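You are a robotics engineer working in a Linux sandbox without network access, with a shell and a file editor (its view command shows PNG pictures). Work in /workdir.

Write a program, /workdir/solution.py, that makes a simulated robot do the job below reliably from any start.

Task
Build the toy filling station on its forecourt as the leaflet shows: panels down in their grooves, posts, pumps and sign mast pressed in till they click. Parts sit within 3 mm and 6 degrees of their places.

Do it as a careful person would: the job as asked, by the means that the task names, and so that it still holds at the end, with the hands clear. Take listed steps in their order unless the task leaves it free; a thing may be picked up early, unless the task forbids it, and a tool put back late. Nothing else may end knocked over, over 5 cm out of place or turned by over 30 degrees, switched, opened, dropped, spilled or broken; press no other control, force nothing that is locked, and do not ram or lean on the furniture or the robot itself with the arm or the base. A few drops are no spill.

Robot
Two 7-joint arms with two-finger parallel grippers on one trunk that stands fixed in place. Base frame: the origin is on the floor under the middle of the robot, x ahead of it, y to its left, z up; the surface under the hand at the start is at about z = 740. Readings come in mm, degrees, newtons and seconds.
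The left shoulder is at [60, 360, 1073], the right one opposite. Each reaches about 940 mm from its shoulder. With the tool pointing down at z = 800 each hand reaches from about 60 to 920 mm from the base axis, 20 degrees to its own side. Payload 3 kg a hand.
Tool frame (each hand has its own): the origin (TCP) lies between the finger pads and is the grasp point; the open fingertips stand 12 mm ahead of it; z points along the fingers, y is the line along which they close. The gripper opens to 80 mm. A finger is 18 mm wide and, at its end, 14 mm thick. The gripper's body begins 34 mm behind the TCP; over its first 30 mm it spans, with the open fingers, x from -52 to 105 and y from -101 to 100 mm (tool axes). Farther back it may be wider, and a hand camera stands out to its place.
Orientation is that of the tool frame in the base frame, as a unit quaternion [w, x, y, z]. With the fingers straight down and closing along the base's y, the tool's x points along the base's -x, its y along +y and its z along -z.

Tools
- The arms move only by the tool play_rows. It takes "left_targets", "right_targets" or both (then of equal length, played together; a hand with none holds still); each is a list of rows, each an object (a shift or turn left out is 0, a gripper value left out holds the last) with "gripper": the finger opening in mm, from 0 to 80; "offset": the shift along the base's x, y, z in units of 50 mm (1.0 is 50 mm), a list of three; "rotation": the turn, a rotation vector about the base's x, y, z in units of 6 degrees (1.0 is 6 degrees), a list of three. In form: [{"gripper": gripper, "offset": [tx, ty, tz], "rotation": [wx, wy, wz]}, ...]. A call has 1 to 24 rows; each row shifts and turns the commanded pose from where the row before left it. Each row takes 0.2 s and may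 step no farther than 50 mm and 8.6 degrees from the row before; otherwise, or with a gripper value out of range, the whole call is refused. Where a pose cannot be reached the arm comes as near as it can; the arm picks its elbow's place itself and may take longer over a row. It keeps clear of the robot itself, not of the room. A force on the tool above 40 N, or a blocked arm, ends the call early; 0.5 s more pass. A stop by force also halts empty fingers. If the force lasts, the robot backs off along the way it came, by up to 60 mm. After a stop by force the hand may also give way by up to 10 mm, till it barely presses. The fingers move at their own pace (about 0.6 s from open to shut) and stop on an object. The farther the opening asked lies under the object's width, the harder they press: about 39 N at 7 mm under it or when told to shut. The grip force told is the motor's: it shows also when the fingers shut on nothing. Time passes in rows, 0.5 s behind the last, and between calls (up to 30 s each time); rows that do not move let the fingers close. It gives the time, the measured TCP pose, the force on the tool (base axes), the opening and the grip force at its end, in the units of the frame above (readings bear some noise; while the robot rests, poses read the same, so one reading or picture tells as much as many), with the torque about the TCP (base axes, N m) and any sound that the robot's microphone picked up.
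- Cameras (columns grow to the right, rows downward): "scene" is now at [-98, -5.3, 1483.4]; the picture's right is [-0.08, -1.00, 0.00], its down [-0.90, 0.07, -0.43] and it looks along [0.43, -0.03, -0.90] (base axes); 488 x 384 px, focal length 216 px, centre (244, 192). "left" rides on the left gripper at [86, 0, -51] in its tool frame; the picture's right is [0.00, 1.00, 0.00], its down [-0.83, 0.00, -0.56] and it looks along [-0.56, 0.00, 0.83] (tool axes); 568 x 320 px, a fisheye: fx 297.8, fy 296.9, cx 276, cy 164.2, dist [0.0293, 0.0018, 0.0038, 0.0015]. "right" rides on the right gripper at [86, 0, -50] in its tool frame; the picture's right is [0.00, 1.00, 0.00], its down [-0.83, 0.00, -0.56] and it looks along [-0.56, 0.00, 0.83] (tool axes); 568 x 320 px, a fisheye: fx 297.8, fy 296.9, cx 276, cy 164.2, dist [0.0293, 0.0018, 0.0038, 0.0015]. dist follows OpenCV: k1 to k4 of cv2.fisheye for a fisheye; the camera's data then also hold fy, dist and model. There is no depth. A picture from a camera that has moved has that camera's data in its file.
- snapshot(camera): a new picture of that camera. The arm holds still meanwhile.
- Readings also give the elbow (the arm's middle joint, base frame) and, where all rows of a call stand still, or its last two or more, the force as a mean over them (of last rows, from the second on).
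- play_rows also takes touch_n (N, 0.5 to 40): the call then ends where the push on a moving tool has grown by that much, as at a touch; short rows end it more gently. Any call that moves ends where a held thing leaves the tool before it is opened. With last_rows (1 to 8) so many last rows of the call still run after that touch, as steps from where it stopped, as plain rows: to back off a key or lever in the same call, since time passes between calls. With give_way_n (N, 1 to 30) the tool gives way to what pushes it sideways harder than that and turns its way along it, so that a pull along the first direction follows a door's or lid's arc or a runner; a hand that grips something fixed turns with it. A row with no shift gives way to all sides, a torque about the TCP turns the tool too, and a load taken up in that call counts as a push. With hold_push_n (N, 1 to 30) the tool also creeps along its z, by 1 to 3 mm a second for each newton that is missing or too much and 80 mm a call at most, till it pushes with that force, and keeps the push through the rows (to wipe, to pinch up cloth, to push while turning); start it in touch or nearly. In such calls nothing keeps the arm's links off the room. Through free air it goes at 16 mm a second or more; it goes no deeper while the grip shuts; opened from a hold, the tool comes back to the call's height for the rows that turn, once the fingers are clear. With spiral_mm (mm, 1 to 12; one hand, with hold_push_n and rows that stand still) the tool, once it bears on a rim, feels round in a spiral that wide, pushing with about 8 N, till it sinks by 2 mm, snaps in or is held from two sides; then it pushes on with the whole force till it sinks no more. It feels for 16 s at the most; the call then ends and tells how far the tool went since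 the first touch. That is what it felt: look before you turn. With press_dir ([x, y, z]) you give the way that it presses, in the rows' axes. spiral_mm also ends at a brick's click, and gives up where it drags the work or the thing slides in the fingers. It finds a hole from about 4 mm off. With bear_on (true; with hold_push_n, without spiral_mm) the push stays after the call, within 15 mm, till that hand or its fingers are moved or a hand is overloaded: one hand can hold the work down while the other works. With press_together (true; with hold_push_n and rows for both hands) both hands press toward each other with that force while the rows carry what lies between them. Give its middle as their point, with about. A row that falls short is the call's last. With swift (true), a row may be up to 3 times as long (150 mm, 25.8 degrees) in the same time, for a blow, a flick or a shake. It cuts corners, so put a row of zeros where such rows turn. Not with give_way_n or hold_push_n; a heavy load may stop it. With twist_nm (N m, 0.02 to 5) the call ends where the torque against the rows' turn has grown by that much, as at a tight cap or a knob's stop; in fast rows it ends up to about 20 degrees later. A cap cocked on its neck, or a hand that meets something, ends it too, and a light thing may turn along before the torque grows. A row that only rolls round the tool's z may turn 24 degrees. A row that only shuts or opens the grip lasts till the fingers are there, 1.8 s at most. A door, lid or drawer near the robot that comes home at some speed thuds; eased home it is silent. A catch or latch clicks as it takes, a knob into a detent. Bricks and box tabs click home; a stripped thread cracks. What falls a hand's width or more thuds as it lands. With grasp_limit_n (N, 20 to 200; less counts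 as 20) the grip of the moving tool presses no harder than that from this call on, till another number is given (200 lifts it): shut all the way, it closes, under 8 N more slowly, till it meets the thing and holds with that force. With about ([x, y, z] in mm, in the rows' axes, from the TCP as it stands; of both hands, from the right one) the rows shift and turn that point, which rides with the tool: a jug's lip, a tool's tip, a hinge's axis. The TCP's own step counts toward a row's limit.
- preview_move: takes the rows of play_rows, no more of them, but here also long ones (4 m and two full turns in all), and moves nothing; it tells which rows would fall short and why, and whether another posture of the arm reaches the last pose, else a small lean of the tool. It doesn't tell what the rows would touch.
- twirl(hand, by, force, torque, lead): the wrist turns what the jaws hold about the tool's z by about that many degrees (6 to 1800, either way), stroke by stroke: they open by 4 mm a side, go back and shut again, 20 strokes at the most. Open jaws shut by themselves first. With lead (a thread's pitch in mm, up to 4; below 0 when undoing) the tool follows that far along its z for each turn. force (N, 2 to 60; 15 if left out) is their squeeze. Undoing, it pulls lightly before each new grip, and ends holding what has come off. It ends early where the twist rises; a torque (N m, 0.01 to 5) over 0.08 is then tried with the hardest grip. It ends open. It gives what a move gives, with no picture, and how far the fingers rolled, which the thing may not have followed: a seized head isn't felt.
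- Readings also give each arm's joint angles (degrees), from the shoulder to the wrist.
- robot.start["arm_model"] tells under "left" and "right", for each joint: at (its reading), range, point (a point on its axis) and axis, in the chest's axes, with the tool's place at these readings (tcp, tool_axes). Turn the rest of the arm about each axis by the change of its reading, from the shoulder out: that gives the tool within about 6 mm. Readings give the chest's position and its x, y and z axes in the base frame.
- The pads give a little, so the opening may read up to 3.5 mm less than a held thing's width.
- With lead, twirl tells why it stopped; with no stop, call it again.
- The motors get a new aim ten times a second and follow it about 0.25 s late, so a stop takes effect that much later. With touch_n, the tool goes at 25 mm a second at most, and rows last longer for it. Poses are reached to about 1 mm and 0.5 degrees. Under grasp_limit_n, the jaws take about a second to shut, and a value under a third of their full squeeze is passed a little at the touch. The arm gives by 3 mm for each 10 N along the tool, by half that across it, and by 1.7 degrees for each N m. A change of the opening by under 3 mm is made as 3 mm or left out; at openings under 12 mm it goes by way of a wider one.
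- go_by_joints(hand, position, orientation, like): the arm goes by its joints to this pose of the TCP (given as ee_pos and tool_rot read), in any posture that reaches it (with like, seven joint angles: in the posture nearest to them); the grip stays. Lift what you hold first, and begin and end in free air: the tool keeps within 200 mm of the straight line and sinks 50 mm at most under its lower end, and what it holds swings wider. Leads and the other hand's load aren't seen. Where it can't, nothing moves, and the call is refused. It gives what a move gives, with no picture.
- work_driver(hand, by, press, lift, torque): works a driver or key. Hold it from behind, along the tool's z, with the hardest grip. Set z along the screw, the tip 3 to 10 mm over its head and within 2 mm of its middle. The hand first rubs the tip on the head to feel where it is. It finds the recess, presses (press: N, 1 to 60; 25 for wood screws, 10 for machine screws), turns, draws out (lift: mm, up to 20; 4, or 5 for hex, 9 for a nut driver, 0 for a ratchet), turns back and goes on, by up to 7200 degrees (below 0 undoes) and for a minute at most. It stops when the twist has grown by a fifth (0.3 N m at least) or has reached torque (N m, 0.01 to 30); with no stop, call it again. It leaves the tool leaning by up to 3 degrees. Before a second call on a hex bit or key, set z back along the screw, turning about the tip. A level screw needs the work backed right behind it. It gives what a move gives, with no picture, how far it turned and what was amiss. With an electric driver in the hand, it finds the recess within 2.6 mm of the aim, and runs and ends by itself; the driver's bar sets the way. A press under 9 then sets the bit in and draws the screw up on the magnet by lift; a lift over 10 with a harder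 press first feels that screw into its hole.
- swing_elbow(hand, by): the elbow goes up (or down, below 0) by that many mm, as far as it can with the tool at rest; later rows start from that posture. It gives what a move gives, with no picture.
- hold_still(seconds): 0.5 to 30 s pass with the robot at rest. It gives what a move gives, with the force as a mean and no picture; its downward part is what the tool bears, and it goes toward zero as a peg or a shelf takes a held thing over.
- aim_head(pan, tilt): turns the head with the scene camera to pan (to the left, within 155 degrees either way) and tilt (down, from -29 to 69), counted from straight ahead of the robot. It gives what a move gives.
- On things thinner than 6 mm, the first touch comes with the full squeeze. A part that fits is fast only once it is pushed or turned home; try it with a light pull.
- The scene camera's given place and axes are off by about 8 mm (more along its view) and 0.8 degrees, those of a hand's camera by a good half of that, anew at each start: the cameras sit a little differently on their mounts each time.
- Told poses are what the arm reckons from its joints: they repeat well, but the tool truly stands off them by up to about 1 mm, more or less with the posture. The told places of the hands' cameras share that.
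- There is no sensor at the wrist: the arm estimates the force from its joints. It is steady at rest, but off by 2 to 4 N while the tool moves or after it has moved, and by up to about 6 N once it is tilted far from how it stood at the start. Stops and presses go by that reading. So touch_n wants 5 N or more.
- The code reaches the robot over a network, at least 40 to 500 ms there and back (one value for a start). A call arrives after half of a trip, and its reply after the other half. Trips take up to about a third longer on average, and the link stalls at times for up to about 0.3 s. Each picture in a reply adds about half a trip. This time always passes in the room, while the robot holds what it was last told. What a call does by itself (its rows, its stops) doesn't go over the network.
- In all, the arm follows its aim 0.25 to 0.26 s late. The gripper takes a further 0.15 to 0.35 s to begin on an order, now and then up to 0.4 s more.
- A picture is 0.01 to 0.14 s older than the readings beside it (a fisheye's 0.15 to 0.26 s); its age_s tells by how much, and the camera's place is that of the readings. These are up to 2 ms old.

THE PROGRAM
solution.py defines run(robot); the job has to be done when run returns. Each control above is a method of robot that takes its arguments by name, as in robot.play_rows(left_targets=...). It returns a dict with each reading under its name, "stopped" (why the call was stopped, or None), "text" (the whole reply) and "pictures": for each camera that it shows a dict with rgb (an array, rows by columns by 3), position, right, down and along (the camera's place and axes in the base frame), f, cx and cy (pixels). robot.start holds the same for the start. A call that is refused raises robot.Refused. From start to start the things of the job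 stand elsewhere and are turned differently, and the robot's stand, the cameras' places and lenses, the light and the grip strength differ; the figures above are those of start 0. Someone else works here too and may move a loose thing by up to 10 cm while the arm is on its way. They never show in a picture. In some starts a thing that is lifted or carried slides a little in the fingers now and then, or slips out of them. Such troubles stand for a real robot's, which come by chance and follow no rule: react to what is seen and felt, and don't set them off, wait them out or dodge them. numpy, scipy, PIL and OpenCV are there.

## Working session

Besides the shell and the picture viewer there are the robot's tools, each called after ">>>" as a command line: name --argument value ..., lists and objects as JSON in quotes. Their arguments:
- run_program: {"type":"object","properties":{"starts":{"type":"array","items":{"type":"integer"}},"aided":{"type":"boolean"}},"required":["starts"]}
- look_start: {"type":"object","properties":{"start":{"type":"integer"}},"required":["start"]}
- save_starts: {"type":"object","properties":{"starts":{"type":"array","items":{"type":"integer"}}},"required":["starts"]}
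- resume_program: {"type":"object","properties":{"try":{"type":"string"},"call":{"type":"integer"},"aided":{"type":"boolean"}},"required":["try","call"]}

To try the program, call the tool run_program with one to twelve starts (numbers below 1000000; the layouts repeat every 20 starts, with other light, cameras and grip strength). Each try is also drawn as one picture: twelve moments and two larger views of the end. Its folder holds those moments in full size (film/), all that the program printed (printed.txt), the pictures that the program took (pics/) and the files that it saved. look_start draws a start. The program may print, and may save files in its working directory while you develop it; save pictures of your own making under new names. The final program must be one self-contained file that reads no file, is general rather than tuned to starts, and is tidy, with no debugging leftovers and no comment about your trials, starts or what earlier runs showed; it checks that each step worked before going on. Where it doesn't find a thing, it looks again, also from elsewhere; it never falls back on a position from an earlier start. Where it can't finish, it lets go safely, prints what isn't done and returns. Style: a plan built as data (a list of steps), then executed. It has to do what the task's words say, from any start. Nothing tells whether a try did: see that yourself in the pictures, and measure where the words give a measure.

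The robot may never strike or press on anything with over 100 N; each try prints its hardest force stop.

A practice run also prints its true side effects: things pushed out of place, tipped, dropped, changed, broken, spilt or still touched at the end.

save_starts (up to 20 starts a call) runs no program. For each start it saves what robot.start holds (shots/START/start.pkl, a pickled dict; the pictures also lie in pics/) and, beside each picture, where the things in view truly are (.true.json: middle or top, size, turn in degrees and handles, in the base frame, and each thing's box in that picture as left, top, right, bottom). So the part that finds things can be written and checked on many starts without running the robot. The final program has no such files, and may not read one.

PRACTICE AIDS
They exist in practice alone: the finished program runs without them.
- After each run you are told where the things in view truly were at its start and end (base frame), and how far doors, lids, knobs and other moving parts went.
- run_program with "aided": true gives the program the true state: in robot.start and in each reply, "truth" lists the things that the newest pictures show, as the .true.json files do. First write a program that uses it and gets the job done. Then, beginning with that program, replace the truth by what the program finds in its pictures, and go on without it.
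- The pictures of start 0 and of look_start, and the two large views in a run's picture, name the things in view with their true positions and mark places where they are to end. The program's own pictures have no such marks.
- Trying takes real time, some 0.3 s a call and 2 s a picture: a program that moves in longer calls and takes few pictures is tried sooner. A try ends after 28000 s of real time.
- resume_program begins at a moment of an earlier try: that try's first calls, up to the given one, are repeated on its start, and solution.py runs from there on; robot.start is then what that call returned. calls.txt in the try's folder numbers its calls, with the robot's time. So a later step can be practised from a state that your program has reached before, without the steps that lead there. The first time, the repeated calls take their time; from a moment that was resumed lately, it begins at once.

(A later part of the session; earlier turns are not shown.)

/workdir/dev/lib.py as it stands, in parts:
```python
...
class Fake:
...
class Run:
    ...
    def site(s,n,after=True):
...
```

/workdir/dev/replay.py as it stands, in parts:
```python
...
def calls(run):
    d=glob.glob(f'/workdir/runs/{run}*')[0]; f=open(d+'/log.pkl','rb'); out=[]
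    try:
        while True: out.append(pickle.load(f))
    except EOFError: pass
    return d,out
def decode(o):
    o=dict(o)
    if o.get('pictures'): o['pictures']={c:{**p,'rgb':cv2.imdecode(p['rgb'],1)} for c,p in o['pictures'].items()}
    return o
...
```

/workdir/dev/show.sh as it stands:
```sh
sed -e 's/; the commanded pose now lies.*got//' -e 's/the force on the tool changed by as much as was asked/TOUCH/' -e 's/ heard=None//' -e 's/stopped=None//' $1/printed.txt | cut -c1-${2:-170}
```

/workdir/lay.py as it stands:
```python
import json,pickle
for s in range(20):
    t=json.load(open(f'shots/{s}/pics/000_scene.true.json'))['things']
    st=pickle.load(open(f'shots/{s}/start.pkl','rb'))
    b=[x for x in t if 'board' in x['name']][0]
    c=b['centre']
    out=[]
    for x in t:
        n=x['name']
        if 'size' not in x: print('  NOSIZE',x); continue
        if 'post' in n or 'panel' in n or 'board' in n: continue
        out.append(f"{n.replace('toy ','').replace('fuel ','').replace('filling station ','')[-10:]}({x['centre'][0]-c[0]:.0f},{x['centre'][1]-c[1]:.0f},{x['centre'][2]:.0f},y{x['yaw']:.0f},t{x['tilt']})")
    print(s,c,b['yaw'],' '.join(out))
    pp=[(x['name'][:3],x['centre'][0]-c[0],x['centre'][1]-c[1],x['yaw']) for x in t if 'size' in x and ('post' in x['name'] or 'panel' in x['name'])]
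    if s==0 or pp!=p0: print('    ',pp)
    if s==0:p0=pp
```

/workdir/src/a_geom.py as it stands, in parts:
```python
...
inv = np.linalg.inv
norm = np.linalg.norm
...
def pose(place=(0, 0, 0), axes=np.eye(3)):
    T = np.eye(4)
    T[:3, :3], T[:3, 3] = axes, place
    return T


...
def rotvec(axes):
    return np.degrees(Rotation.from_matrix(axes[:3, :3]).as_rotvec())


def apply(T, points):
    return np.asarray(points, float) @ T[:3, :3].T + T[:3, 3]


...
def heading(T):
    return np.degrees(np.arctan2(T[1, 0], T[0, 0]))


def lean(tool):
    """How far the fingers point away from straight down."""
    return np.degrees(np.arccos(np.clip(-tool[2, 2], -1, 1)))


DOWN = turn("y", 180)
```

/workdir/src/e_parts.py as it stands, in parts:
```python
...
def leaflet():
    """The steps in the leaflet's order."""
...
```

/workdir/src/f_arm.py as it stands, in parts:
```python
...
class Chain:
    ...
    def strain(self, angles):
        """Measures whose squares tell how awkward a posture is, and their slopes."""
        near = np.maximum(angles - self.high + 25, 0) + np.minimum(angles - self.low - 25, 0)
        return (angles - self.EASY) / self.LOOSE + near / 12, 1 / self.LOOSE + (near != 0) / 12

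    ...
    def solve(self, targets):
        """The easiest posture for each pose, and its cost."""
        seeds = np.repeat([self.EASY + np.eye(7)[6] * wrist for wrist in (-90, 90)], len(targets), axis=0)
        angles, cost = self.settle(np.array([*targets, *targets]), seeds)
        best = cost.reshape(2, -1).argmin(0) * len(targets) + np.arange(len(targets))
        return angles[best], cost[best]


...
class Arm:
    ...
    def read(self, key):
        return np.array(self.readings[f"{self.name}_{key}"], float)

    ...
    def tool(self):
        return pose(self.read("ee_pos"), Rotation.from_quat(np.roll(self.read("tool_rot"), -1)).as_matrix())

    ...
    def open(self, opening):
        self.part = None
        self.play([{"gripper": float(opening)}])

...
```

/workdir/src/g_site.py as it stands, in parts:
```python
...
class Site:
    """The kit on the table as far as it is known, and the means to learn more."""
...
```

View /workdir/start0/pics/000_scene.png

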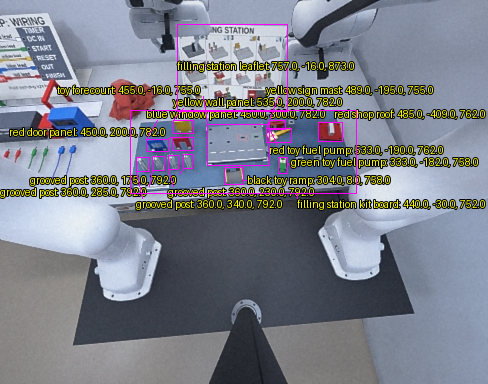

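```bash
cd /workdir && sh dev/show.sh runs/010_start4 220 | tail -n +151 | grep -v "^left_\|^right_"; python lay.py | cut -c1-260
```

```text
   [271] refit_lying ramp 0.55 n=1 [ 358.58 -259.46  757.07] d=219
   [278] held 0.43 moved [ 0.27 -0.03  0.13  0.01  0.08  0.  ] gap 13.1
   [278] route 1.7s  -> left w14.2 at[ 0.  0. 85.] z[ 0.  0. -1.] yaw-90 c0.9+0.0 meet [ 484.68 -179.87  939.63]
   [285] held 0.41 moved [ 0.14 -0.01 -0.09 -0.    0.03  0.01] gap 13.1
   [285] refit_offered [ 1.99 -0.32 -2.99  0.03  0.27  0.21]
   [292] held 0.71 moved [ 1.33  0.7  -1.85  0.46  0.1   0.09] gap 13.6
   [292] route 0.4s  -> left w14.2 at[ 1. -1. 83.] z[ 0. -0. -1.] yaw-90 c0.9+0.0 
   [297] held 0.76 moved [ 0.9  -0.02 -0.14 -0.1  -0.36 -0.06] gap 13.6
   [297] refit_forecourt 0.79 [-0.24  0.13 -0.07  0.1   0.02 -0.01]
    enter h=6.2 off [-0.41 -0.1 ] [-0.03 -0.19 -0.4 ] F [0.3 0.2 3. ] gap 13.6 
    down h=2.8 off [-0.41 -0.31] [-0.03 -0.19 -0.4 ] F [1.7 0.2 5.6] gap 13.6 
    press h=2.5 off [ 0.49 -1.01] [ 0.13 -0.03 -0.32] F [-0.3  3.  16.2] gap 13.6 
    press h=2.4 off [ 0.49 -1.01] [ 0.05 -0.11 -0.32] F [-0.8  3.3 19.3] gap 13.6 
   [304] play_rows  heard=snap
    press h=1.5 off [ 0.39 -0.92] [-0.12 -0.11 -0.32] F [-2.4  5.6 22.7] gap 13.6 
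   [309] refit_forecourt 0.80 [ 0.17  0.2  -0.03  0.16  0.08 -0.19]
   sits 0.82 [ 0.74  0.11 -0.56  0.11  0.53 -0.33]
red pump 519.3
   [309] route 5.6s left w27.9 at[ 0. -4.  9.] z[ 0.2  0.  -1. ] yaw4 c2.2+0.0 -> right w19.8 at[ 0.  0. 52.] z[ 0.  0. -1.] yaw90 c0.9+0.6 meet [ 484.68 -179.87  933.12]
   [312] refit_lying ramp 0.47 n=1 [ 361.95 -260.44  756.84] d=206
   [319] held 0.58 moved [ 2.08  0.67 -1.6  -0.    2.04  0.01] gap 27.4
   [319] route 1.7s  -> right w19.8 at[ 0.  0. 52.] z[ 0.  0. -1.] yaw90 c0.9+0.6 meet [ 484.68 -179.87  933.89]
   [326] held 0.60 moved [ 0.04  0.09 -0.07 -0.03  0.1   0.03] gap 27.6
   [326] refit_offered [-0.42  0.82 -1.83  1.37 -0.02  0.33]
   [333] held 0.66 moved [-0.06  0.02 -0.08  0.21 -0.34  0.01] gap 19.1
   [333] route 0.3s  -> right w19.8 at[ 0.  0. 52.] z[-0. -0. -1.] yaw90 c0.1+0.6 
   [338] held 0.62 moved [ 0.19 -0.16  0.09 -0.12  0.01 -0.  ] gap 19.1
   [338] refit_forecourt 0.82 [-0.25  0.03  0.32  0.06 -0.27 -0.05]
    enter h=5.6 off [0.39 0.14] [0.04 0.01 0.37] F [-1.5  0.   3.1] gap 19.1 
    down h=1.4 off [0.29 0.05] [-0.04 -0.07  0.37] F [-1.   0.2  2.1] gap 19.1 
   [343] play_rows  heard=snap
    press h=-1.3 off [ 0.6  -0.34] [0.2  0.01 0.45] F [-3.5 -3.4 11. ] gap 19.1 
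   [348] refit_forecourt 0.83 [ 0.25 -0.12  0.53  0.14 -0.19  0.01]
   sits 0.61 [-0.62  0.26 -1.14  0.5  -1.46  0.27]
green pump 594.9
   [348] route 6.6s right w27.9 at[ 0. -8. 13.] z[ 0.3  0.  -0.9] yaw-176 c2.3+1.0 -> left w27.9 at[ 0.  0. 52.] z[ 0. -0. -1.] yaw-180 c1.7+0.6 meet [ 484.68 -179.87  911.7 ]
   [358] held 0.61 moved [ 0.22 -0.16  0.47 -0.    0.1   0.01] gap 27.4
   [358] route 2.3s  -> left w27.9 at[ 0.  0. 52.] z[ 0. -0. -1.] yaw-180 c1.7+0.6 meet [ 484.68 -179.87  911.7 ]
   [365] held 0.59 moved [ 0.04  0.03 -0.17  0.    0.13 -0.04] gap 27.1
   [365] refit_offered [0.14 0.12 0.52 0.06 0.03 0.13]
   [372] held 0.75 moved [-0.45  0.64 -0.03 -0.14 -0.34  0.06] gap 27.1
   [372] route 0.3s  -> left w27.9 at[-1.  1. 53.] z[ 0.  0. -1.] yaw-180 c0.9+0.5 
   [377] held 0.63 moved [-0.15 -0.03  0.12 -0.03 -0.02  0.02] gap 27.1
   [377] refit_forecourt 0.45 [ 1.11 -0.14  1.01  0.21 -0.18 -0.01]
   [380] play_rows stopped=stopped in row 4 (left hand): TOUCH
    enter h=8.9 off [ 0.3  -0.01] [0.35 0.37 0.19] F [ 0.7 -1.4  1.7] gap 27.1 stopped in row 4 (left hand): TOUCH
   [382] held 0.20 moved [ 4.5  -0.    6.76  0.    0.31 -0.  ] gap 27.1
   [382] refit_forecourt 0.30 [ 1.27  0.01  1.28  0.12 -0.13  0.01]
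    enter h=5.8 off [ 0.48 -0.09] [-0.5  -0.15 -0.29] F [0.2 0.7 2.9] gap 27.1 
    down h=2.9 off [ 0.78 -0.09] [-0.5  -0.15 -0.29] F [ 0.5 -1.8  4.7] gap 27.1 
    press h=2.7 off [ 1.18 -0.59] [ 0.07  0.19 -0.41] F [-1.4  2.3 18.5] gap 27.1 
    press h=2.7 off [ 1.28 -0.49] [-0.16  0.08 -0.4 ] F [-2.3  1.4 22.9] gap 27.1 
    press h=2.3 off [ 2.28 -1.19] [-0.38  0.08 -0.4 ] F [-1.7  2.2 27.9] gap 27.1 
    press h=2.1 off [ 2.78 -1.19] [-0.5   0.08 -0.4 ] F [-0.9  2.5 29.8] gap 27.1 
   [395] refit_forecourt 0.63 [0.45 0.09 1.03 0.49 0.07 0.08]
   sits 0.0 [ 0.  0. -0. -0.  0.  0.]
ramp 684.7
ramp: no way was found to hold it
ramp: no way was found to hold it
ramp: no way was found to hold it
ramp: no way was found to hold it
ramp: no way was found to hold it
ramp: no way was found to hold it
ramp: no way was found to hold it
ramp: no way was found to hold it
ramp: no way was found to hold it
ramp: no way was found to hold it
ramp: no way was found to hold it
ramp: no way was found to hold it
ramp: no way was found to hold it
ramp: no way was found to hold it
calls 398 cpu 100
0 [440.0, -30.0, 752.0] -90.0  shop roof(45,-379,762,y171,t0) black ramp(-136,38,758,y-175,t0) red pump(93,-160,762,y-87,t90) green pump(-107,-152,758,y80,t90)  sign mast(49,-165,755,y-158,t90) forecourt(15,14,755,y-90,t0) leaflet(317,14,873,y-98,t0)
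     [('red', 10.0, 230.0, -90.0), ('blu', 10.0, 330.0, -90.0), ('yel', 95.0, 230.0, -90.0), ('gro', -80.0, 205.0, -90.0), ('gro', -80.0, 260.0, -90.0), ('gro', -80.0, 315.0, -90.0), ('gro', -80.0, 370.0, -90.0)]
1 [690.0, 20.0, 752.0] -90.0  shop roof(-99,-365,762,y72,t0) black ramp(14,-209,758,y-172,t0) red pump(-25,-273,758,y-180,t90) green pump(95,-156,758,y-97,t90)  sign mast(-22,-129,755,y91,t90) forecourt(15,14,755,y-90,t0)
2 [590.0, 20.0, 752.0] -90.0  shop roof(114,-367,762,y-56,t0) black ramp(-164,-237,758,y99,t0) red pump(-41,-272,758,y-44,t90) green pump(-41,-172,758,y-178,t90)  sign mast(68,-262,755,y-175,t90) forecourt(15,14,755,y-90,t0) leaflet(312,51,873,y-95,t0)
  NOSIZE {'name': 'red t-shirt', 'centre': [783.0, 402.0, 772.0], 'corners': [[682.0, 453.0, 743.0], [830.0, 284.0, 748.0], [881.0, 358.0, 742.0], [712.0, 501.0, 744.0]], 'top_z': 851.0, 'own_corners': [[704.0, 397.0, 741.0], [776.0, 406.0, 741.0], [832.0, 303
3 [490.0, -80.0, 752.0] -90.0  shop roof(136,-369,762,y-21,t0) black ramp(-164,-161,758,y21,t0) red pump(119,-163,758,y-122,t90) green pump(-71,-173,758,y-76,t90)  sign mast(50,-200,755,y140,t90) leaflet(309,100,873,y-89,t0) forecourt(15,14,755,y-90,t0)
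4 [490.0, -30.0, 752.0] -90.0  shop roof(62,-396,762,y14,t0) black ramp(-130,-230,758,y97,t0) red pump(-154,-108,758,y95,t90) green pump(63,-174,758,y-86,t90)  sign mast(-36,-161,755,y-134,t90) forecourt(15,14,755,y-90,t0) leaflet(310,-53,873,y-83,t0)
5 [490.0, 20.0, 752.0] -90.0  shop roof(148,-360,762,y-68,t0) black ramp(22,-289,758,y173,t0) red pump(-160,35,758,y-39,t90) green pump(60,-148,758,y68,t90)  sign mast(-60,-302,755,y167,t90) forecourt(15,14,755,y-90,t0) leaflet(337,58,873,y-104,t0)
6 [490.0, -80.0, 752.0] -90.0  shop roof(128,-375,762,y-116,t0) black ramp(-125,1,758,y97,t0) red pump(3,-287,758,y127,t90) green pump(-110,-124,758,y77,t90)  sign mast(-163,-80,757,y-93,t101) forecourt(15,14,755,y-90,t0)
  NOSIZE {'name': 'red t-shirt', 'centre': [733.0, 551.0, 772.0], 'corners': [[632.0, 603.0, 743.0], [780.0, 434.0, 748.0], [831.0, 507.0, 742.0], [662.0, 651.0, 744.0]], 'top_z': 851.0, 'own_corners': [[654.0, 546.0, 741.0], [726.0, 556.0, 741.0], [782.0, 453
7 [440.0, 70.0, 752.0] -90.0  shop roof(175,-373,762,y135,t7) black ramp(-96,-169,758,y-59,t0) red pump(-124,10,758,y-107,t90) green pump(64,-243,758,y-98,t90)  sign mast(120,-144,755,y-117,t90) forecourt(15,14,755,y-90,t0) leaflet(312,-35,873,y-90,t0)
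  NOSIZE {'name': 'red t-shirt', 'centre': [883.0, 501.0, 772.0], 'corners': [[782.0, 553.0, 743.0], [930.0, 384.0, 748.0], [981.0, 457.0, 742.0], [812.0, 601.0, 744.0]], 'top_z': 851.0, 'own_corners': [[804.0, 496.0, 741.0], [876.0, 506.0, 741.0], [932.0, 403
8 [590.0, 20.0, 752.0] -90.0  shop roof(-150,-306,762,y178,t0) black ramp(-27,-192,758,y-144,t0) red pump(-169,63,758,y48,t90) green pump(-101,-181,758,y-99,t90)  sign mast(-107,-79,755,y-27,t90) forecourt(15,14,755,y-90,t0) leaflet(295,59,873,y-87,t0)
9 [490.0, 70.0, 752.0] -90.0  shop roof(-33,-411,762,y-6,t0) black ramp(7,-255,758,y-61,t0) red pump(-167,-65,758,y36,t90) green pump(26,-170,758,y69,t90)  sign mast(84,-291,755,y-84,t90) leaflet(313,11,873,y-94,t0) forecourt(15,14,755,y-90,t0)
10 [590.0, 20.0, 752.0] -90.0  shop roof(105,-418,762,y155,t0) black ramp(-20,-224,758,y24,t0) red pump(-106,-155,758,y-96,t90) green pump(-46,-155,758,y131,t90)  sign mast(127,-270,755,y-102,t90) forecourt(15,14,755,y-90,t0) leaflet(320,27,873,y-85,t0)
11 [590.0, -30.0, 752.0] -90.0  shop roof(-38,-422,762,y-171,t0) black ramp(42,-219,758,y131,t0) red pump(-153,-283,758,y122,t90) green pump(-138,-47,758,y103,t90)  sign mast(-63,-245,755,y130,t90) forecourt(15,14,755,y-90,t0) leaflet(333,66,873,y-90,t0)
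12 [590.0, 20.0, 752.0] -90.0  shop roof(-5,-375,762,y91,t0) black ramp(-152,-20,758,y-120,t0) red pump(-132,-212,758,y-34,t90) green pump(-154,-150,758,y110,t90)  sign mast(-73,-195,755,y66,t90) forecourt(15,14,755,y-90,t0)
  NOSIZE {'name': 'red t-shirt', 'centre': [733.0, 452.0, 772.0], 'corners': [[632.0, 503.0, 743.0], [780.0, 334.0, 748.0], [831.0, 408.0, 742.0], [662.0, 551.0, 744.0]], 'top_z': 851.0, 'own_corners': [[654.0, 447.0, 741.0], [726.0, 456.0, 741.0], [782.0, 353
13 [440.0, -30.0, 752.0] -90.0  shop roof(73,-426,762,y75,t0) black ramp(-103,-162,758,y-77,t0) red pump(-127,-39,758,y155,t90) green pump(38,-261,758,y-47,t90)  sign mast(-44,-245,755,y110,t90) forecourt(15,14,755,y-90,t0) leaflet(328,82,873,y-94,t0)
  NOSIZE {'name': 'red t-shirt', 'centre': [833.0, 502.0, 772.0], 'corners': [[732.0, 553.0, 743.0], [880.0, 384.0, 748.0], [931.0, 458.0, 742.0], [762.0, 601.0, 744.0]], 'top_z': 851.0, 'own_corners': [[754.0, 497.0, 741.0], [826.0, 506.0, 741.0], [882.0, 403
14 [540.0, 20.0, 752.0] -90.0  shop roof(118,-392,762,y125,t0) black ramp(123,-175,758,y-7,t0) red pump(-141,-126,758,y100,t90) green pump(-47,-184,758,y-151,t90)  sign mast(35,-169,755,y-151,t90) forecourt(15,14,755,y-90,t0) leaflet(318,33,873,y-98,t0)
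15 [590.0, 20.0, 752.0] -90.0  shop roof(62,-424,762,y40,t0) black ramp(-126,-54,758,y23,t0) red pump(-157,-296,758,y-11,t90) green pump(-15,-206,758,y-16,t90)  sign mast(54,-185,755,y142,t90) forecourt(15,14,755,y-90,t0) leaflet(306,-71,873,y-85,t0)
16 [590.0, -30.0, 752.0] -90.0  shop roof(27,-386,762,y-165,t0) black ramp(-164,-6,758,y169,t0) red pump(-88,-154,758,y124,t90) green pump(50,-173,758,y136,t90)  sign mast(3,-299,755,y128,t90) forecourt(15,14,755,y-90,t0)
  NOSIZE {'name': 'red t-shirt', 'centre': [733.0, 552.0, 772.0], 'corners': [[632.0, 603.0, 743.0], [780.0, 434.0, 748.0], [831.0, 508.0, 742.0], [662.0, 651.0, 744.0]], 'top_z': 851.0, 'own_corners': [[654.0, 547.0, 741.0], [726.0, 556.0, 741.0], [782.0, 453
17 [440.0, 70.0, 752.0] -90.0  shop roof(28,-369,762,y99,t0) black ramp(-162,24,758,y-26,t0) red pump(-148,-70,758,y119,t90) green pump(97,-181,758,y143,t90)  sign mast(35,-129,755,y71,t90) forecourt(15,14,755,y-90,t0) leaflet(325,42,873,y-100,t0)
  NOSIZE {'name': 'red t-shirt', 'centre': [733.0, 551.0, 772.0], 'corners': [[632.0, 603.0, 743.0], [780.0, 434.0, 748.0], [831.0, 507.0, 742.0], [662.0, 651.0, 744.0]], 'top_z': 851.0, 'own_corners': [[654.0, 546.0, 741.0], [726.0, 556.0, 741.0], [782.0, 453
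18 [440.0, 70.0, 752.0] -90.0  shop roof(20,-401,762,y120,t0) black ramp(-9,-158,758,y71,t0) red pump(-88,-190,758,y-105,t90) green pump(-156,-245,758,y38,t90)  sign mast(126,-261,755,y-94,t90) leaflet(330,-5,873,y-100,t0) forecourt(15,14,755,y-90,t0)
19 [540.0, 20.0, 752.0] -90.0  shop roof(10,-407,762,y-148,t0) black ramp(-160,-122,758,y-27,t0) red pump(-120,-207,758,y133,t90) green pump(-32,-137,758,y-80,t90)  sign mast(-166,-289,755,y136,t90) forecourt(15,14,755,y-90,t0) leaflet(293,-48,873,y-92,t0)
```

View /workdir/runs/010_start4/film.png

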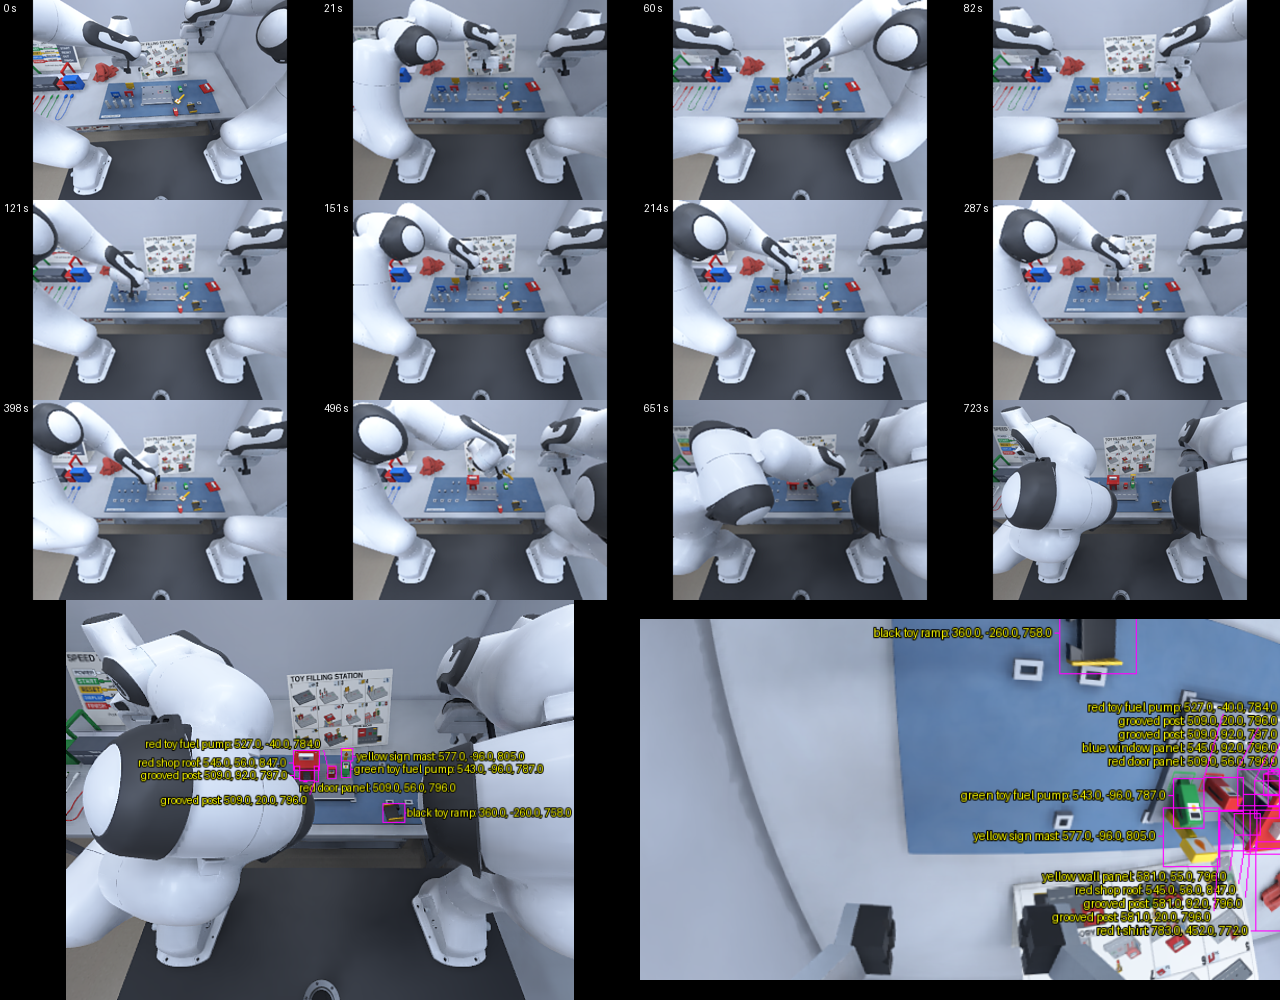

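```bash
cd /workdir && cat > /tmp/a.py <<'E'
exec(open('/workdir/dev/lib.py').read())
d,log=RP.calls('010'); st=RP.decode(log[0][2]); site=Site(Fake(st),leaflet())
for i,(n,kw,o) in enumerate(log):
    if n!='play_rows': continue
    h='left' if 'left_targets' in kw else 'right'; rows=kw[h+'_targets']
    L=sum(norm(r.get('offset',[0,0,0]))*50 for r in rows)
    if L>150 and (i>240 or i<60):
        a=site.left if h=='left' else site.right; a.readings.update(o)
        (p,),(c,)=a.chain.solve([a.tool]); q=a.read('joint angles')
        print(i,h[0],np.round(a.tool[:3,3]).astype(int),'lean%d yaw%d'%(lean(a.tool),heading(a.tool@DOWN)),np.round(q).astype(int),np.round(p).astype(int),'%.1f %.1f'%((a.chain.strain(q[None])[0]**2).sum(),c))
print(site.left.chain.low,site.left.chain.high,site.left.chain.points)
E
python /tmp/a.py
```

```text
1 l [ 430  400 1031] lean0 yaw0 [  6 -29 -12 153  -7  55  -1] [-14 -29   8 153   5  55 -10] 0.7 0.5
3 r [ 430 -400 1030] lean0 yaw0 [ -1 -28  -5 154  -3  55  -4] [-14 -29   8 154   5  55 -10] 0.6 0.5
7 l [541 -11 967] lean30 yaw0 [24 32 11 87 11 86 31] [24 32 11 87 11 87 31] 0.2 0.2
25 l [ 430  400 1036] lean0 yaw0 [  0 -29  -6 153  -3  55  -4] [-14 -29   8 153   5  55 -11] 0.6 0.5
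27 r [537 -16 907] lean30 yaw0 [19 34 15 95  8 78 30] [22 33 10 95 10 79 28] 0.2 0.2
42 r [ 574 -301  949] lean30 yaw0 [  2  21   4 107   2  82   6] [ -2  21   8 107   1  82   6] 0.1 0.1
45 r [ 413 -300  950] lean29 yaw0 [  2  -4   5 140   4  73   5] [  0  -4   8 141   4  73   5] 0.1 0.1
48 r [393 -40 950] lean30 yaw0 [ 18   9  20 125  16  72  30] [ 27   9  11 125  17  72  29] 0.1 0.1
51 r [ 430 -401 1036] lean0 yaw0 [ -4 -29  -3 153  -1  56  -5] [-14 -29   8 153   5  56 -10] 0.5 0.4
53 l [522 239 950] lean30 yaw0 [  8  14   4 116   5  79  10] [  4  14   9 116   4  79  11] 0.1 0.1
56 l [ 430  401 1036] lean0 yaw0 [ -2 -29  -4 153  -2  55  -4] [-14 -29   8 153   5  56 -10] 0.5 0.4
58 r [582 -10 949] lean29 yaw0 [18 39 16 80  6 88 31] [22 38 10 80  9 88 29] 0.3 0.3
244 l [ 430  400 1036] lean0 yaw0 [-24 -30  18 152  11  57 -15] [-14 -29   8 153   5  56 -10] 0.5 0.4
246 r [ 551 -426  888] lean0 yaw14 [ -6   9  -2 138   1  34 -23] [-15   9   7 138  -1  33 -21] 0.1 0.1
256 r [547  56 901] lean0 yaw90 [ 21  29  21 107 -13  46 -42] [ 31  28  10 107  -6  46 -46] 0.1 0.1
269 r [ 479 -217  887] lean0 yaw136 [  -6    2   25  149   -1   29 -117] [  10    2    9  149    0   29 -118] 0.2 0.1
279 l [ 484  -29 1090] lean44 yaw0 [  6  -5  29 129  61  44  -6] [ 26  -5  10 129  59  42  -5] 0.4 0.2
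290 r [ 484 -317 1026] lean44 yaw89 [ -24  -12   13  143   50   70 -128] [ -16  -12    6  143   49   69 -127] 0.3 0.2
310 l [ 314 -139  890] lean9 yaw4 [ 62  16   2 128 -18  34  83] [ 52  17  12 127 -22  35  86] 0.2 0.2
322 l [ 485 -170  930] lean51 yaw-89 [ -9  49  63 121  19   0 -78] [  37   26   13  113   88   27 -121] 1.7 0.5
331 l [ 485  -53 1025] lean50 yaw-90 [-44  37  88 136  21  12 -78] [  28    4   11  129   77   38 -112] 3.3 0.3
334 l [ 430  401 1036] lean0 yaw0 [-138   41  134  151  -32   64   20] [-14 -29   8 153   4  56 -10] 9.0 0.4
336 r [527 -40 937] lean0 yaw89 [ -1  16  37 122 -14  45 -46] [ 24  13  10 123  -4  44 -53] 0.4 0.0
349 r [ 543 -205  891] lean19 yaw-175 [ -20   10   32  145  -47   10 -128] [   6    8    8  146  -34    7 -137] 0.5 0.2
359 l [ 427  -81 1076] lean34 yaw-59 [-78  10 128 139  -4  14  -9] [ 40  -6  11 138  24  15 -29] 7.4 0.1
373 r [ 429 -399 1036] lean0 yaw0 [-56 -42  47 151  33  65 -33] [-14 -29   8 153   5  56 -10] 1.3 0.4
396 l [ 438  360 1023] lean5 yaw-13 [-65 -61  62 152  53  71 -54] [ -7 -29   8 156   2  48 -14] 2.2 0.9
[-164.  -99. -164.   35. -164.  -33. -209.] [164.  99. 164. 174. 164. 179. 119.] [[  59.856    360.024   1073.1    ]
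 [  59.856    360.024   1073.1    ]
 [  50.85464  363.4204  1389.     ]
 [ 125.069    327.55008 1391.5    ]
 [ 438.52932  176.87544 1208.9    ]
 [ 438.52932  176.87544 1208.9    ]
 [ 517.84456  138.80716 1101.9    ]]
```

```bash
cd /workdir && cat > /tmp/a.py <<'E'
exec(open('/workdir/dev/lib.py').read())
d,log=RP.calls('010'); st=RP.decode(log[0][2]); site=Site(Fake(st),leaflet())
aim={a.name:a.tool for a in site.arms}
for i,(n,kw,o) in enumerate(log):
    if n!='play_rows': continue
    h='left' if 'left_targets' in kw else 'right'; rows=kw[h+'_targets']; a=site.left if h=='left' else site.right
    A=aim[h]; A0=A
    for r in rows:
        A=pose(A[:3,3]+np.array(r.get('offset',[0,0,0]))*50, Rotation.from_rotvec(np.radians(np.array(r.get('rotation',[0,0,0]))*6)).as_matrix()@A[:3,:3])
    q0=a.read('joint angles'); a.readings.update(o)
    if o['stopped']: A=a.tool
    aim[h]=A
    tip=lambda T: apply(T,(0,0,68))
    if 96<i<116 or 150<i<192 or 232<i<242 or 256<i<266: print(i,len(rows),'cmd',np.round(A[:3,3]-A0[:3,3],1),'err',np.round(a.tool[:3,3]-A[:3,3],1),np.round(rotvec(a.tool@inv(A)),2),'tip',np.round(tip(a.tool)-tip(A),1),'dq',np.round(a.read('joint angles')-q0,1),'T' if 'touch_n' in kw else '')
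E
python /tmp/a.py
```

```text
97 6 cmd [ -3.5   0.1 -24.8] err [-0.4 -0.1 -0.2] [-0.24  0.09  0.19] tip [-0.5 -0.4 -0.2] dq [ 0.   4.3 -0.1  0.3 -0.1 -4.5  0.2] T
98 1 cmd [0. 0. 0.] err [-0.3  0.  -0.2] [-0.24  0.09  0.19] tip [-0.4 -0.3 -0.2] dq [ 0.1 -0.1  0.   0.   0.   0.   0. ] 
99 1 cmd [0. 0. 0.] err [-0.3  0.  -0.2] [-0.24  0.09  0.19] tip [-0.4 -0.3 -0.2] dq [0. 0. 0. 0. 0. 0. 0.] 
100 5 cmd [ 0.  0. 20.] err [-0.1 -0.2 -1.1] [-0.25  0.09  0.07] tip [-0.2 -0.5 -1.1] dq [-0.1 -3.7  0.2  0.3  0.8  3.4 -0.5] 
101 6 cmd [ 0.  0. 55.] err [-0.3  0.1 -0.2] [-0.25 -0.02  0.07] tip [-0.3 -0.2 -0.2] dq [ 0.1 -9.8  0.1 -0.4  1.7 10.1 -0.8] 
103 15 cmd [ 171.1 -211.    51. ] err [ 0.5 -0.5 -0.6] [0.03 0.16 0.24] tip [ 0.3 -0.5 -0.6] dq [  9.8  32.3   4.2 -53.4  -8.9  21.3  20.1] 
104 7 cmd [ -0.8   0.6 -95.9] err [-0.1 -0.4 -0.5] [-0.09  0.   -0.14] tip [-0.1 -0.4 -0.5] dq [  0.9   8.2  -1.2   2.7  -1.8 -11.2  -0.3] 
106 3 cmd [ 0.9  0.1 -9.8] err [ 0.6 -0.6 -0.3] [-0.37  0.01 -0.08] tip [ 0.6 -1.  -0.3] dq [ 0.1  1.3 -0.2 -0.8  0.2 -0.2  0.1] 
107 3 cmd [-0.6  0.3 -6.2] err [ 0.8 -0.6  0. ] [-0.07  0.03 -0.07] tip [ 0.8 -0.7  0. ] dq [ 0.4  0.7 -0.3 -0.2 -0.5 -0.2  0.5] 
108 4 cmd [-0.2 -0.  -6.3] err [ 0.5 -0.5 -1.1] [ 0.23  0.04 -0.06] tip [ 0.5 -0.2 -1. ] dq [ 0.1  0.8 -0.1 -0.1 -0.1 -0.7  0. ] T
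109 1 cmd [ 0.   0.  -3.1] err [ 0.6 -0.9 -0.7] [ 0.23  0.04 -0.06] tip [ 0.6 -0.6 -0.7] dq [ 0.   0.3 -0.1  0.  -0.1 -0.2  0. ] T
110 4 cmd [ 0.  0. -7.] err [ 1.5 -0.9  6. ] [-0.12  0.15 -0.14] tip [ 1.4 -1.   6. ] dq [-0.2  0.2  0.1 -0.3  0.3  0.  -0.3] 
111 2 cmd [ 0.   0.  -2.5] err [ 0.9 -1.   7.6] [-0.23 -0.19 -0.13] tip [ 1.2 -1.2  7.5] dq [ 0.  -0.1  0.   0.5 -0.1 -0.8 -0.1] 
112 4 cmd [0.  0.  7.8] err [ 0.7 -0.9 -0.2] [-0.35 -0.31 -0.12] tip [ 1.1 -1.3 -0.3] dq [ 0.  -0.2  0.   0.3  0.  -0.2  0.1] 
113 1 cmd [0. 0. 0.] err [-0.1 -0.5 -1.2] [-0.34  0.15 -0.  ] tip [-0.2 -0.9 -1.2] dq [-0.1  0.2  0.1 -0.3  0.2  0.5 -0.2] 
114 5 cmd [ 3.6 -0.  19.7] err [-0.1 -0.2 -1.7] [-0.34  0.15 -0.  ] tip [-0.3 -0.6 -1.7] dq [-0.3 -1.6  0.2 -0.5  0.4  2.2 -0.3] 
115 5 cmd [ 6.3 -0.1 34.4] err [-0.3 -0.6 -0.9] [-0.34  0.15 -0.  ] tip [-0.5 -1.  -0.9] dq [-0.4 -2.8  0.4 -1.4  0.7  4.1 -0.3] 
151 1 cmd [0. 0. 0.] err [ -1.8  -4.7 -11.4] [ 1.25 -0.65  0.03] tip [ -1.   -3.2 -11.6] dq [ 0.  -0.1  0.   0.   0.1  0.   0. ] 
152 1 cmd [0. 0. 0.] err [ -1.8  -4.8 -11.4] [ 1.25 -0.65  0.03] tip [ -1.   -3.3 -11.6] dq [ 0.   0.   0.   0.   0.1  0.  -0.1] 
153 5 cmd [ 0.  0. 20.] err [ -1.8  -4.6 -11.4] [ 1.25 -0.65  0.03] tip [ -1.   -3.1 -11.6] dq [ 0.  -4.   0.   0.4  0.1  3.7  0. ] 
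154 6 cmd [ 0.  0. 55.] err [ -1.4  -4.7 -10.9] [ 1.25 -0.65  0.03] tip [ -0.6  -3.2 -11.1] dq [  0.1 -10.1   0.   -0.5   0.3  10.6  -0.1] 
156 15 cmd [  99.7 -321.8   50.4] err [ -1.6  -4.6 -10.9] [ 1.35 -0.72  0.07] tip [ -0.7  -3.1 -11.1] dq [ 17.1  25.8  16.5 -42.   -1.5  15.2  33.8] 
157 7 cmd [  0.2  -0.1 -96.1] err [ -2.   -4.4 -11.3] [ 1.46 -0.78  0.11] tip [ -1.1  -2.7 -11.4] dq [  1.6   9.9  -1.9   1.7  -3.3 -11.4   1.3] 
159 3 cmd [ -0.1  -0.6 -10.2] err [ -1.6  -4.8 -10.6] [ 1.59 -0.49  0.17] tip [ -1.1  -3.  -10.7] dq [ 0.3  1.3 -0.3 -0.2 -0.4 -1.   0.2] 
160 3 cmd [-0.4  0.4 -6.7] err [ -1.9  -4.5 -11.1] [ 1.26 -0.65  0.27] tip [ -1.1  -3.1 -11.3] dq [-0.1  0.4 -0.1  0.7  0.  -1.8 -0.1] 
161 3 cmd [ 0.2 -0.3 -5.5] err [ -2.   -4.5 -11.1] [ 1.25 -0.48  0.1 ] tip [ -1.4  -3.1 -11.2] dq [ 0.3  1.  -0.2 -0.6 -0.5  0.2  0. ] T
162 2 cmd [ 0.   0.  -4.3] err [-2.  -4.6 -9.9] [ 1.14 -0.7   0.11] tip [ -1.2  -3.3 -10.1] dq [ 0.2  0.3 -0.1  0.1 -0.2 -0.6  0.2] T
163 4 cmd [ 0.  0. -7.] err [-1.9 -4.3 -4. ] [ 1.14 -0.36  0.11] tip [-1.5 -3.  -4.1] dq [-0.2  0.3  0.  -0.2  0.3  0.2 -0.3] 
164 3 cmd [0.  0.  5.4] err [-2.  -4.2 -9.4] [ 1.03 -0.48  0.12] tip [-1.4 -3.  -9.5] dq [ 0.  -0.1  0.   0.1  0.  -0.2  0. ] 
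165 1 cmd [0. 0. 0.] err [-2.  -4.1 -9.4] [ 1.03 -0.48  0.12] tip [-1.4 -2.9 -9.5] dq [-0.1 -0.1  0.1  0.1  0.1 -0.1 -0.1] 
166 4 cmd [ 3.5 -0.1 19.7] err [ -1.1  -3.8 -10.5] [ 1.38 -0.59  0.2 ] tip [ -0.5  -2.3 -10.6] dq [-0.1 -1.7  0.1 -0.7  0.2  2.7  0. ] 
167 5 cmd [ 6.  -0.3 34.5] err [ -2.   -4.2 -11.8] [ 1.49 -0.48  0.19] tip [ -1.5  -2.5 -11.9] dq [-0.6 -3.3  0.5 -1.1  1.1  4.2 -0.7] 
169 14 cmd [ 66.  182.3  15.5] err [ -1.9  -4.5 -11.7] [-0.79 -1.33  0.17] tip [ -0.4  -5.5 -11.8] dq [ -26.    -7.4    6.6   11.5   -8.5  -11.5 -102.6] 
170 4 cmd [ -0.1   0.4 -26. ] err [ -1.7  -4.  -11.2] [-0.53 -1.14  0.21] tip [ -0.4  -4.6 -11.2] dq [ 1.4  3.2 -1.7  0.  -2.8 -2.6  2.3] 
172 4 cmd [  0.6  -1.9 -30.1] err [ -1.6  -3.7 -11.4] [-0.64 -1.22  0.44] tip [ -0.1  -4.4 -11.4] dq [ 1.2  4.  -1.7 -0.2 -2.5 -4.3  1.8] 
173 5 cmd [ -0.1  -0.4 -24.8] err [ -1.   -4.1 -10.8] [-0.68 -1.23  0.11] tip [  0.4  -4.9 -10.8] dq [ 1.3  3.4 -1.6 -0.8 -2.1 -2.4  1.1] T
174 1 cmd [0. 0. 0.] err [ -1.2  -4.  -10.8] [-0.76 -1.15  0.19] tip [  0.1  -4.9 -10.8] dq [-0.1  0.   0.1  0.   0.1  0.   0. ] 
175 1 cmd [0. 0. 0.] err [ -1.2  -4.  -10.8] [-0.76 -1.15  0.19] tip [  0.1  -4.9 -10.8] dq [0.  0.  0.  0.  0.  0.1 0. ] 
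176 5 cmd [ 0.  0. 20.] err [ -1.5  -3.8 -11.4] [-0.68 -1.23  0.11] tip [ -0.1  -4.6 -11.4] dq [-1.  -2.8  1.3  0.7  1.5  1.9 -1.2] 
177 6 cmd [ 0.  0. 55.] err [ -1.4  -4.2 -11.2] [-0.68 -1.23  0.11] tip [  0.   -5.  -11.2] dq [-2.4 -7.1  3.3  0.4  4.9  6.2 -3.3] 
179 9 cmd [  -4.  -143.4   53.3] err [ -1.8  -3.6 -11.1] [-0.77 -1.43 -0.09] tip [ -0.1  -4.5 -11.1] dq [ 10.7   2.8   4.2 -12.9  -0.9  11.2  13.8] 
180 4 cmd [  0.4  -0.6 -27.7] err [ -1.9  -4.  -11.2] [-0.78 -1.22  0.2 ] tip [ -0.5  -5.  -11.2] dq [ 0.8  3.  -1.   0.2 -1.5 -2.6  1.4] 
182 3 cmd [ -0.2   0.6 -10.3] err [ -1.6  -4.7 -11.1] [-0.85 -1.43  0.45] tip [  0.1  -5.7 -11.1] dq [ 0.4  0.9 -0.6  0.5 -1.1 -1.7  0.7] 
183 3 cmd [-0.3  0.7 -6.1] err [ -1.7  -4.4 -10.4] [-0.92 -1.16  0.13] tip [ -0.3  -5.5 -10.4] dq [ 0.   0.6  0.  -0.1  0.  -0.2 -0.5] 
184 4 cmd [ 0.1 -0.3 -6.7] err [ -1.9  -4.8 -10.8] [-0.81 -1.54  0.29] tip [ -0.1  -5.8 -10.8] dq [ 0.5  0.6 -0.6  0.3 -1.  -1.2  1.2] T
185 16 cmd [  0.    0.  -62.9] err [ -2.   -4.  -10.1] [-0.81 -1.54  0.37] tip [ -0.2  -5.  -10.1] dq [ 2.4  7.  -3.3 -0.4 -4.2 -6.3  2.7] T
186 2 cmd [ 0.   0.  -3.5] err [-1.5 -4.9 -8.1] [-0.81 -1.54  0.29] tip [ 0.3 -5.9 -8.1] dq [ 0.2  0.3 -0.1 -0.3 -0.1 -0.1  0.1] 
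187 1 cmd [0.  0.  1.5] err [-1.5 -4.9 -9.6] [-0.81 -1.54  0.29] tip [ 0.3 -5.9 -9.6] dq [0.  0.  0.  0.  0.1 0.1 0. ] 
188 1 cmd [0. 0. 0.] err [ -1.7  -4.8 -10.7] [-0.81 -1.38  0.3 ] tip [ -0.1  -5.8 -10.7] dq [ 0.   0.1  0.   0.1 -0.1 -0.1  0. ] 
189 5 cmd [-0.  0. 20.] err [ -2.2  -4.9 -10.7] [-0.81 -1.54  0.29] tip [ -0.4  -5.9 -10.7] dq [-0.8 -2.4  1.1  0.4  1.3  1.8 -0.8] 
190 5 cmd [-0.1  0.  35. ] err [ -2.   -4.9 -10.4] [-0.81 -1.38  0.3 ] tip [ -0.3  -5.9 -10.4] dq [-1.4 -4.   1.8  0.3  2.5  3.6 -1.7] 
234 3 cmd [  0.2  -0.2 -10.3] err [-0.  -0.2  0.2] [-0.47 -0.25  0.28] tip [ 0.2 -0.7  0.2] dq [ 1.   1.2 -1.2  0.3 -1.9 -1.7  1.9] 
235 2 cmd [ 0.2  0.1 -5.5] err [ 0.6 -0.3  0.8] [-0.55 -0.1   0.03] tip [ 0.8 -0.9  0.8] dq [ 0.2  1.  -0.3 -0.4 -0.4  0.1 -0.4] 
236 4 cmd [-0.7  0.1 -6.6] err [ 0.7 -0.4  0.7] [-0.64  0.04 -0.24] tip [ 0.7 -1.1  0.7] dq [ 0.5  0.8 -0.6  0.1 -0.8 -0.8  0.7] T
237 16 cmd [  0.    0.  -63.2] err [ 0.7 -0.1  1.8] [-0.64  0.04 -0.24] tip [ 0.7 -0.8  1.7] dq [ 4.   8.5 -5.6 -1.  -9.4 -5.8  6.3] T
238 2 cmd [ 0.   0.  -3.5] err [ 0.8 -0.9  3.5] [-0.64 -0.29  0.25] tip [ 1.2 -1.6  3.4] dq [ 0.6  0.1 -0.5  0.  -0.4 -0.4  0.8] 
239 1 cmd [0.  0.  1.2] err [ 0.4 -0.6  1.8] [-0.56 -0.05  0.25] tip [ 0.5 -1.2  1.8] dq [-0.2  0.1  0.1  0.   0.1  0.1 -0.2] 
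240 1 cmd [0. 0. 0.] err [ 0.2 -0.7  1.6] [-0.32 -0.13  0.33] tip [ 0.4 -1.   1.6] dq [ 0.3  0.1 -0.2 -0.2 -0.1  0.3  0.3] 
241 5 cmd [ 0.1 -0.1 20. ] err [-0.1 -0.3  1.2] [-0.32 -0.13  0.33] tip [ 0.  -0.7  1.2] dq [-1.6 -2.7  2.1  0.6  2.5  1.8 -1.8] 
257 3 cmd [ -1.3   0.8 -18.7] err [-1.6 -1.8 -1.1] [ 0.32 -0.18  0.48] tip [-1.4 -1.4 -1.1] dq [ 0.7  1.7 -0.7  0.2 -1.1 -1.6  1. ] 
259 3 cmd [ -0.6   1.2 -11.8] err [-1.9 -1.8 -1. ] [ 0.29 -0.16  0.06] tip [-1.7 -1.5 -1. ] dq [ 0.8  1.3 -0.6 -0.3 -0.8 -0.6  1.3] 
260 3 cmd [ 0.3  0.  -6. ] err [-1.3 -1.5 -0.8] [ 0.17 -0.05  0.12] tip [-1.3 -1.3 -0.8] dq [ 0.   0.7 -0.1 -0.2 -0.4 -0.5 -0.4] 
261 4 cmd [-0.6 -0.3 -6.2] err [-0.8 -1.1 -0.8] [ 0.22 -0.11  0.18] tip [-0.7 -0.8 -0.8] dq [ 0.2  0.7 -0.2  0.1 -0.3 -0.7  0.3] T
262 1 cmd [ 0.   0.  -2.5] err [-1.  -1.2 -0.1] [ 0.14 -0.02  0.18] tip [-1.  -1.  -0.1] dq [ 0.   0.1  0.  -0.1  0.  -0.2 -0.1] T
263 2 cmd [ 0.   0.  -3.5] err [-1.  -1.4  3. ] [0.62 0.14 0.18] tip [-1.2 -0.7  3. ] dq [-0.3  0.1  0.2  0.2  0.3 -0.3 -0.3] 
264 2 cmd [0.  0.  2.6] err [-1.4 -1.9  0.8] [0.38 0.06 0.18] tip [-1.5 -1.5  0.8] dq [ 0.1 -0.1 -0.2  0.  -0.1  0.1  0.2] 
265 1 cmd [0. 0. 0.] err [-1.5 -1.6 -0.8] [-0.03 -0.19  0.18] tip [-1.3 -1.6 -0.8] dq [ 0.4  0.1 -0.3  0.  -0.5  0.   0.5] 
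```

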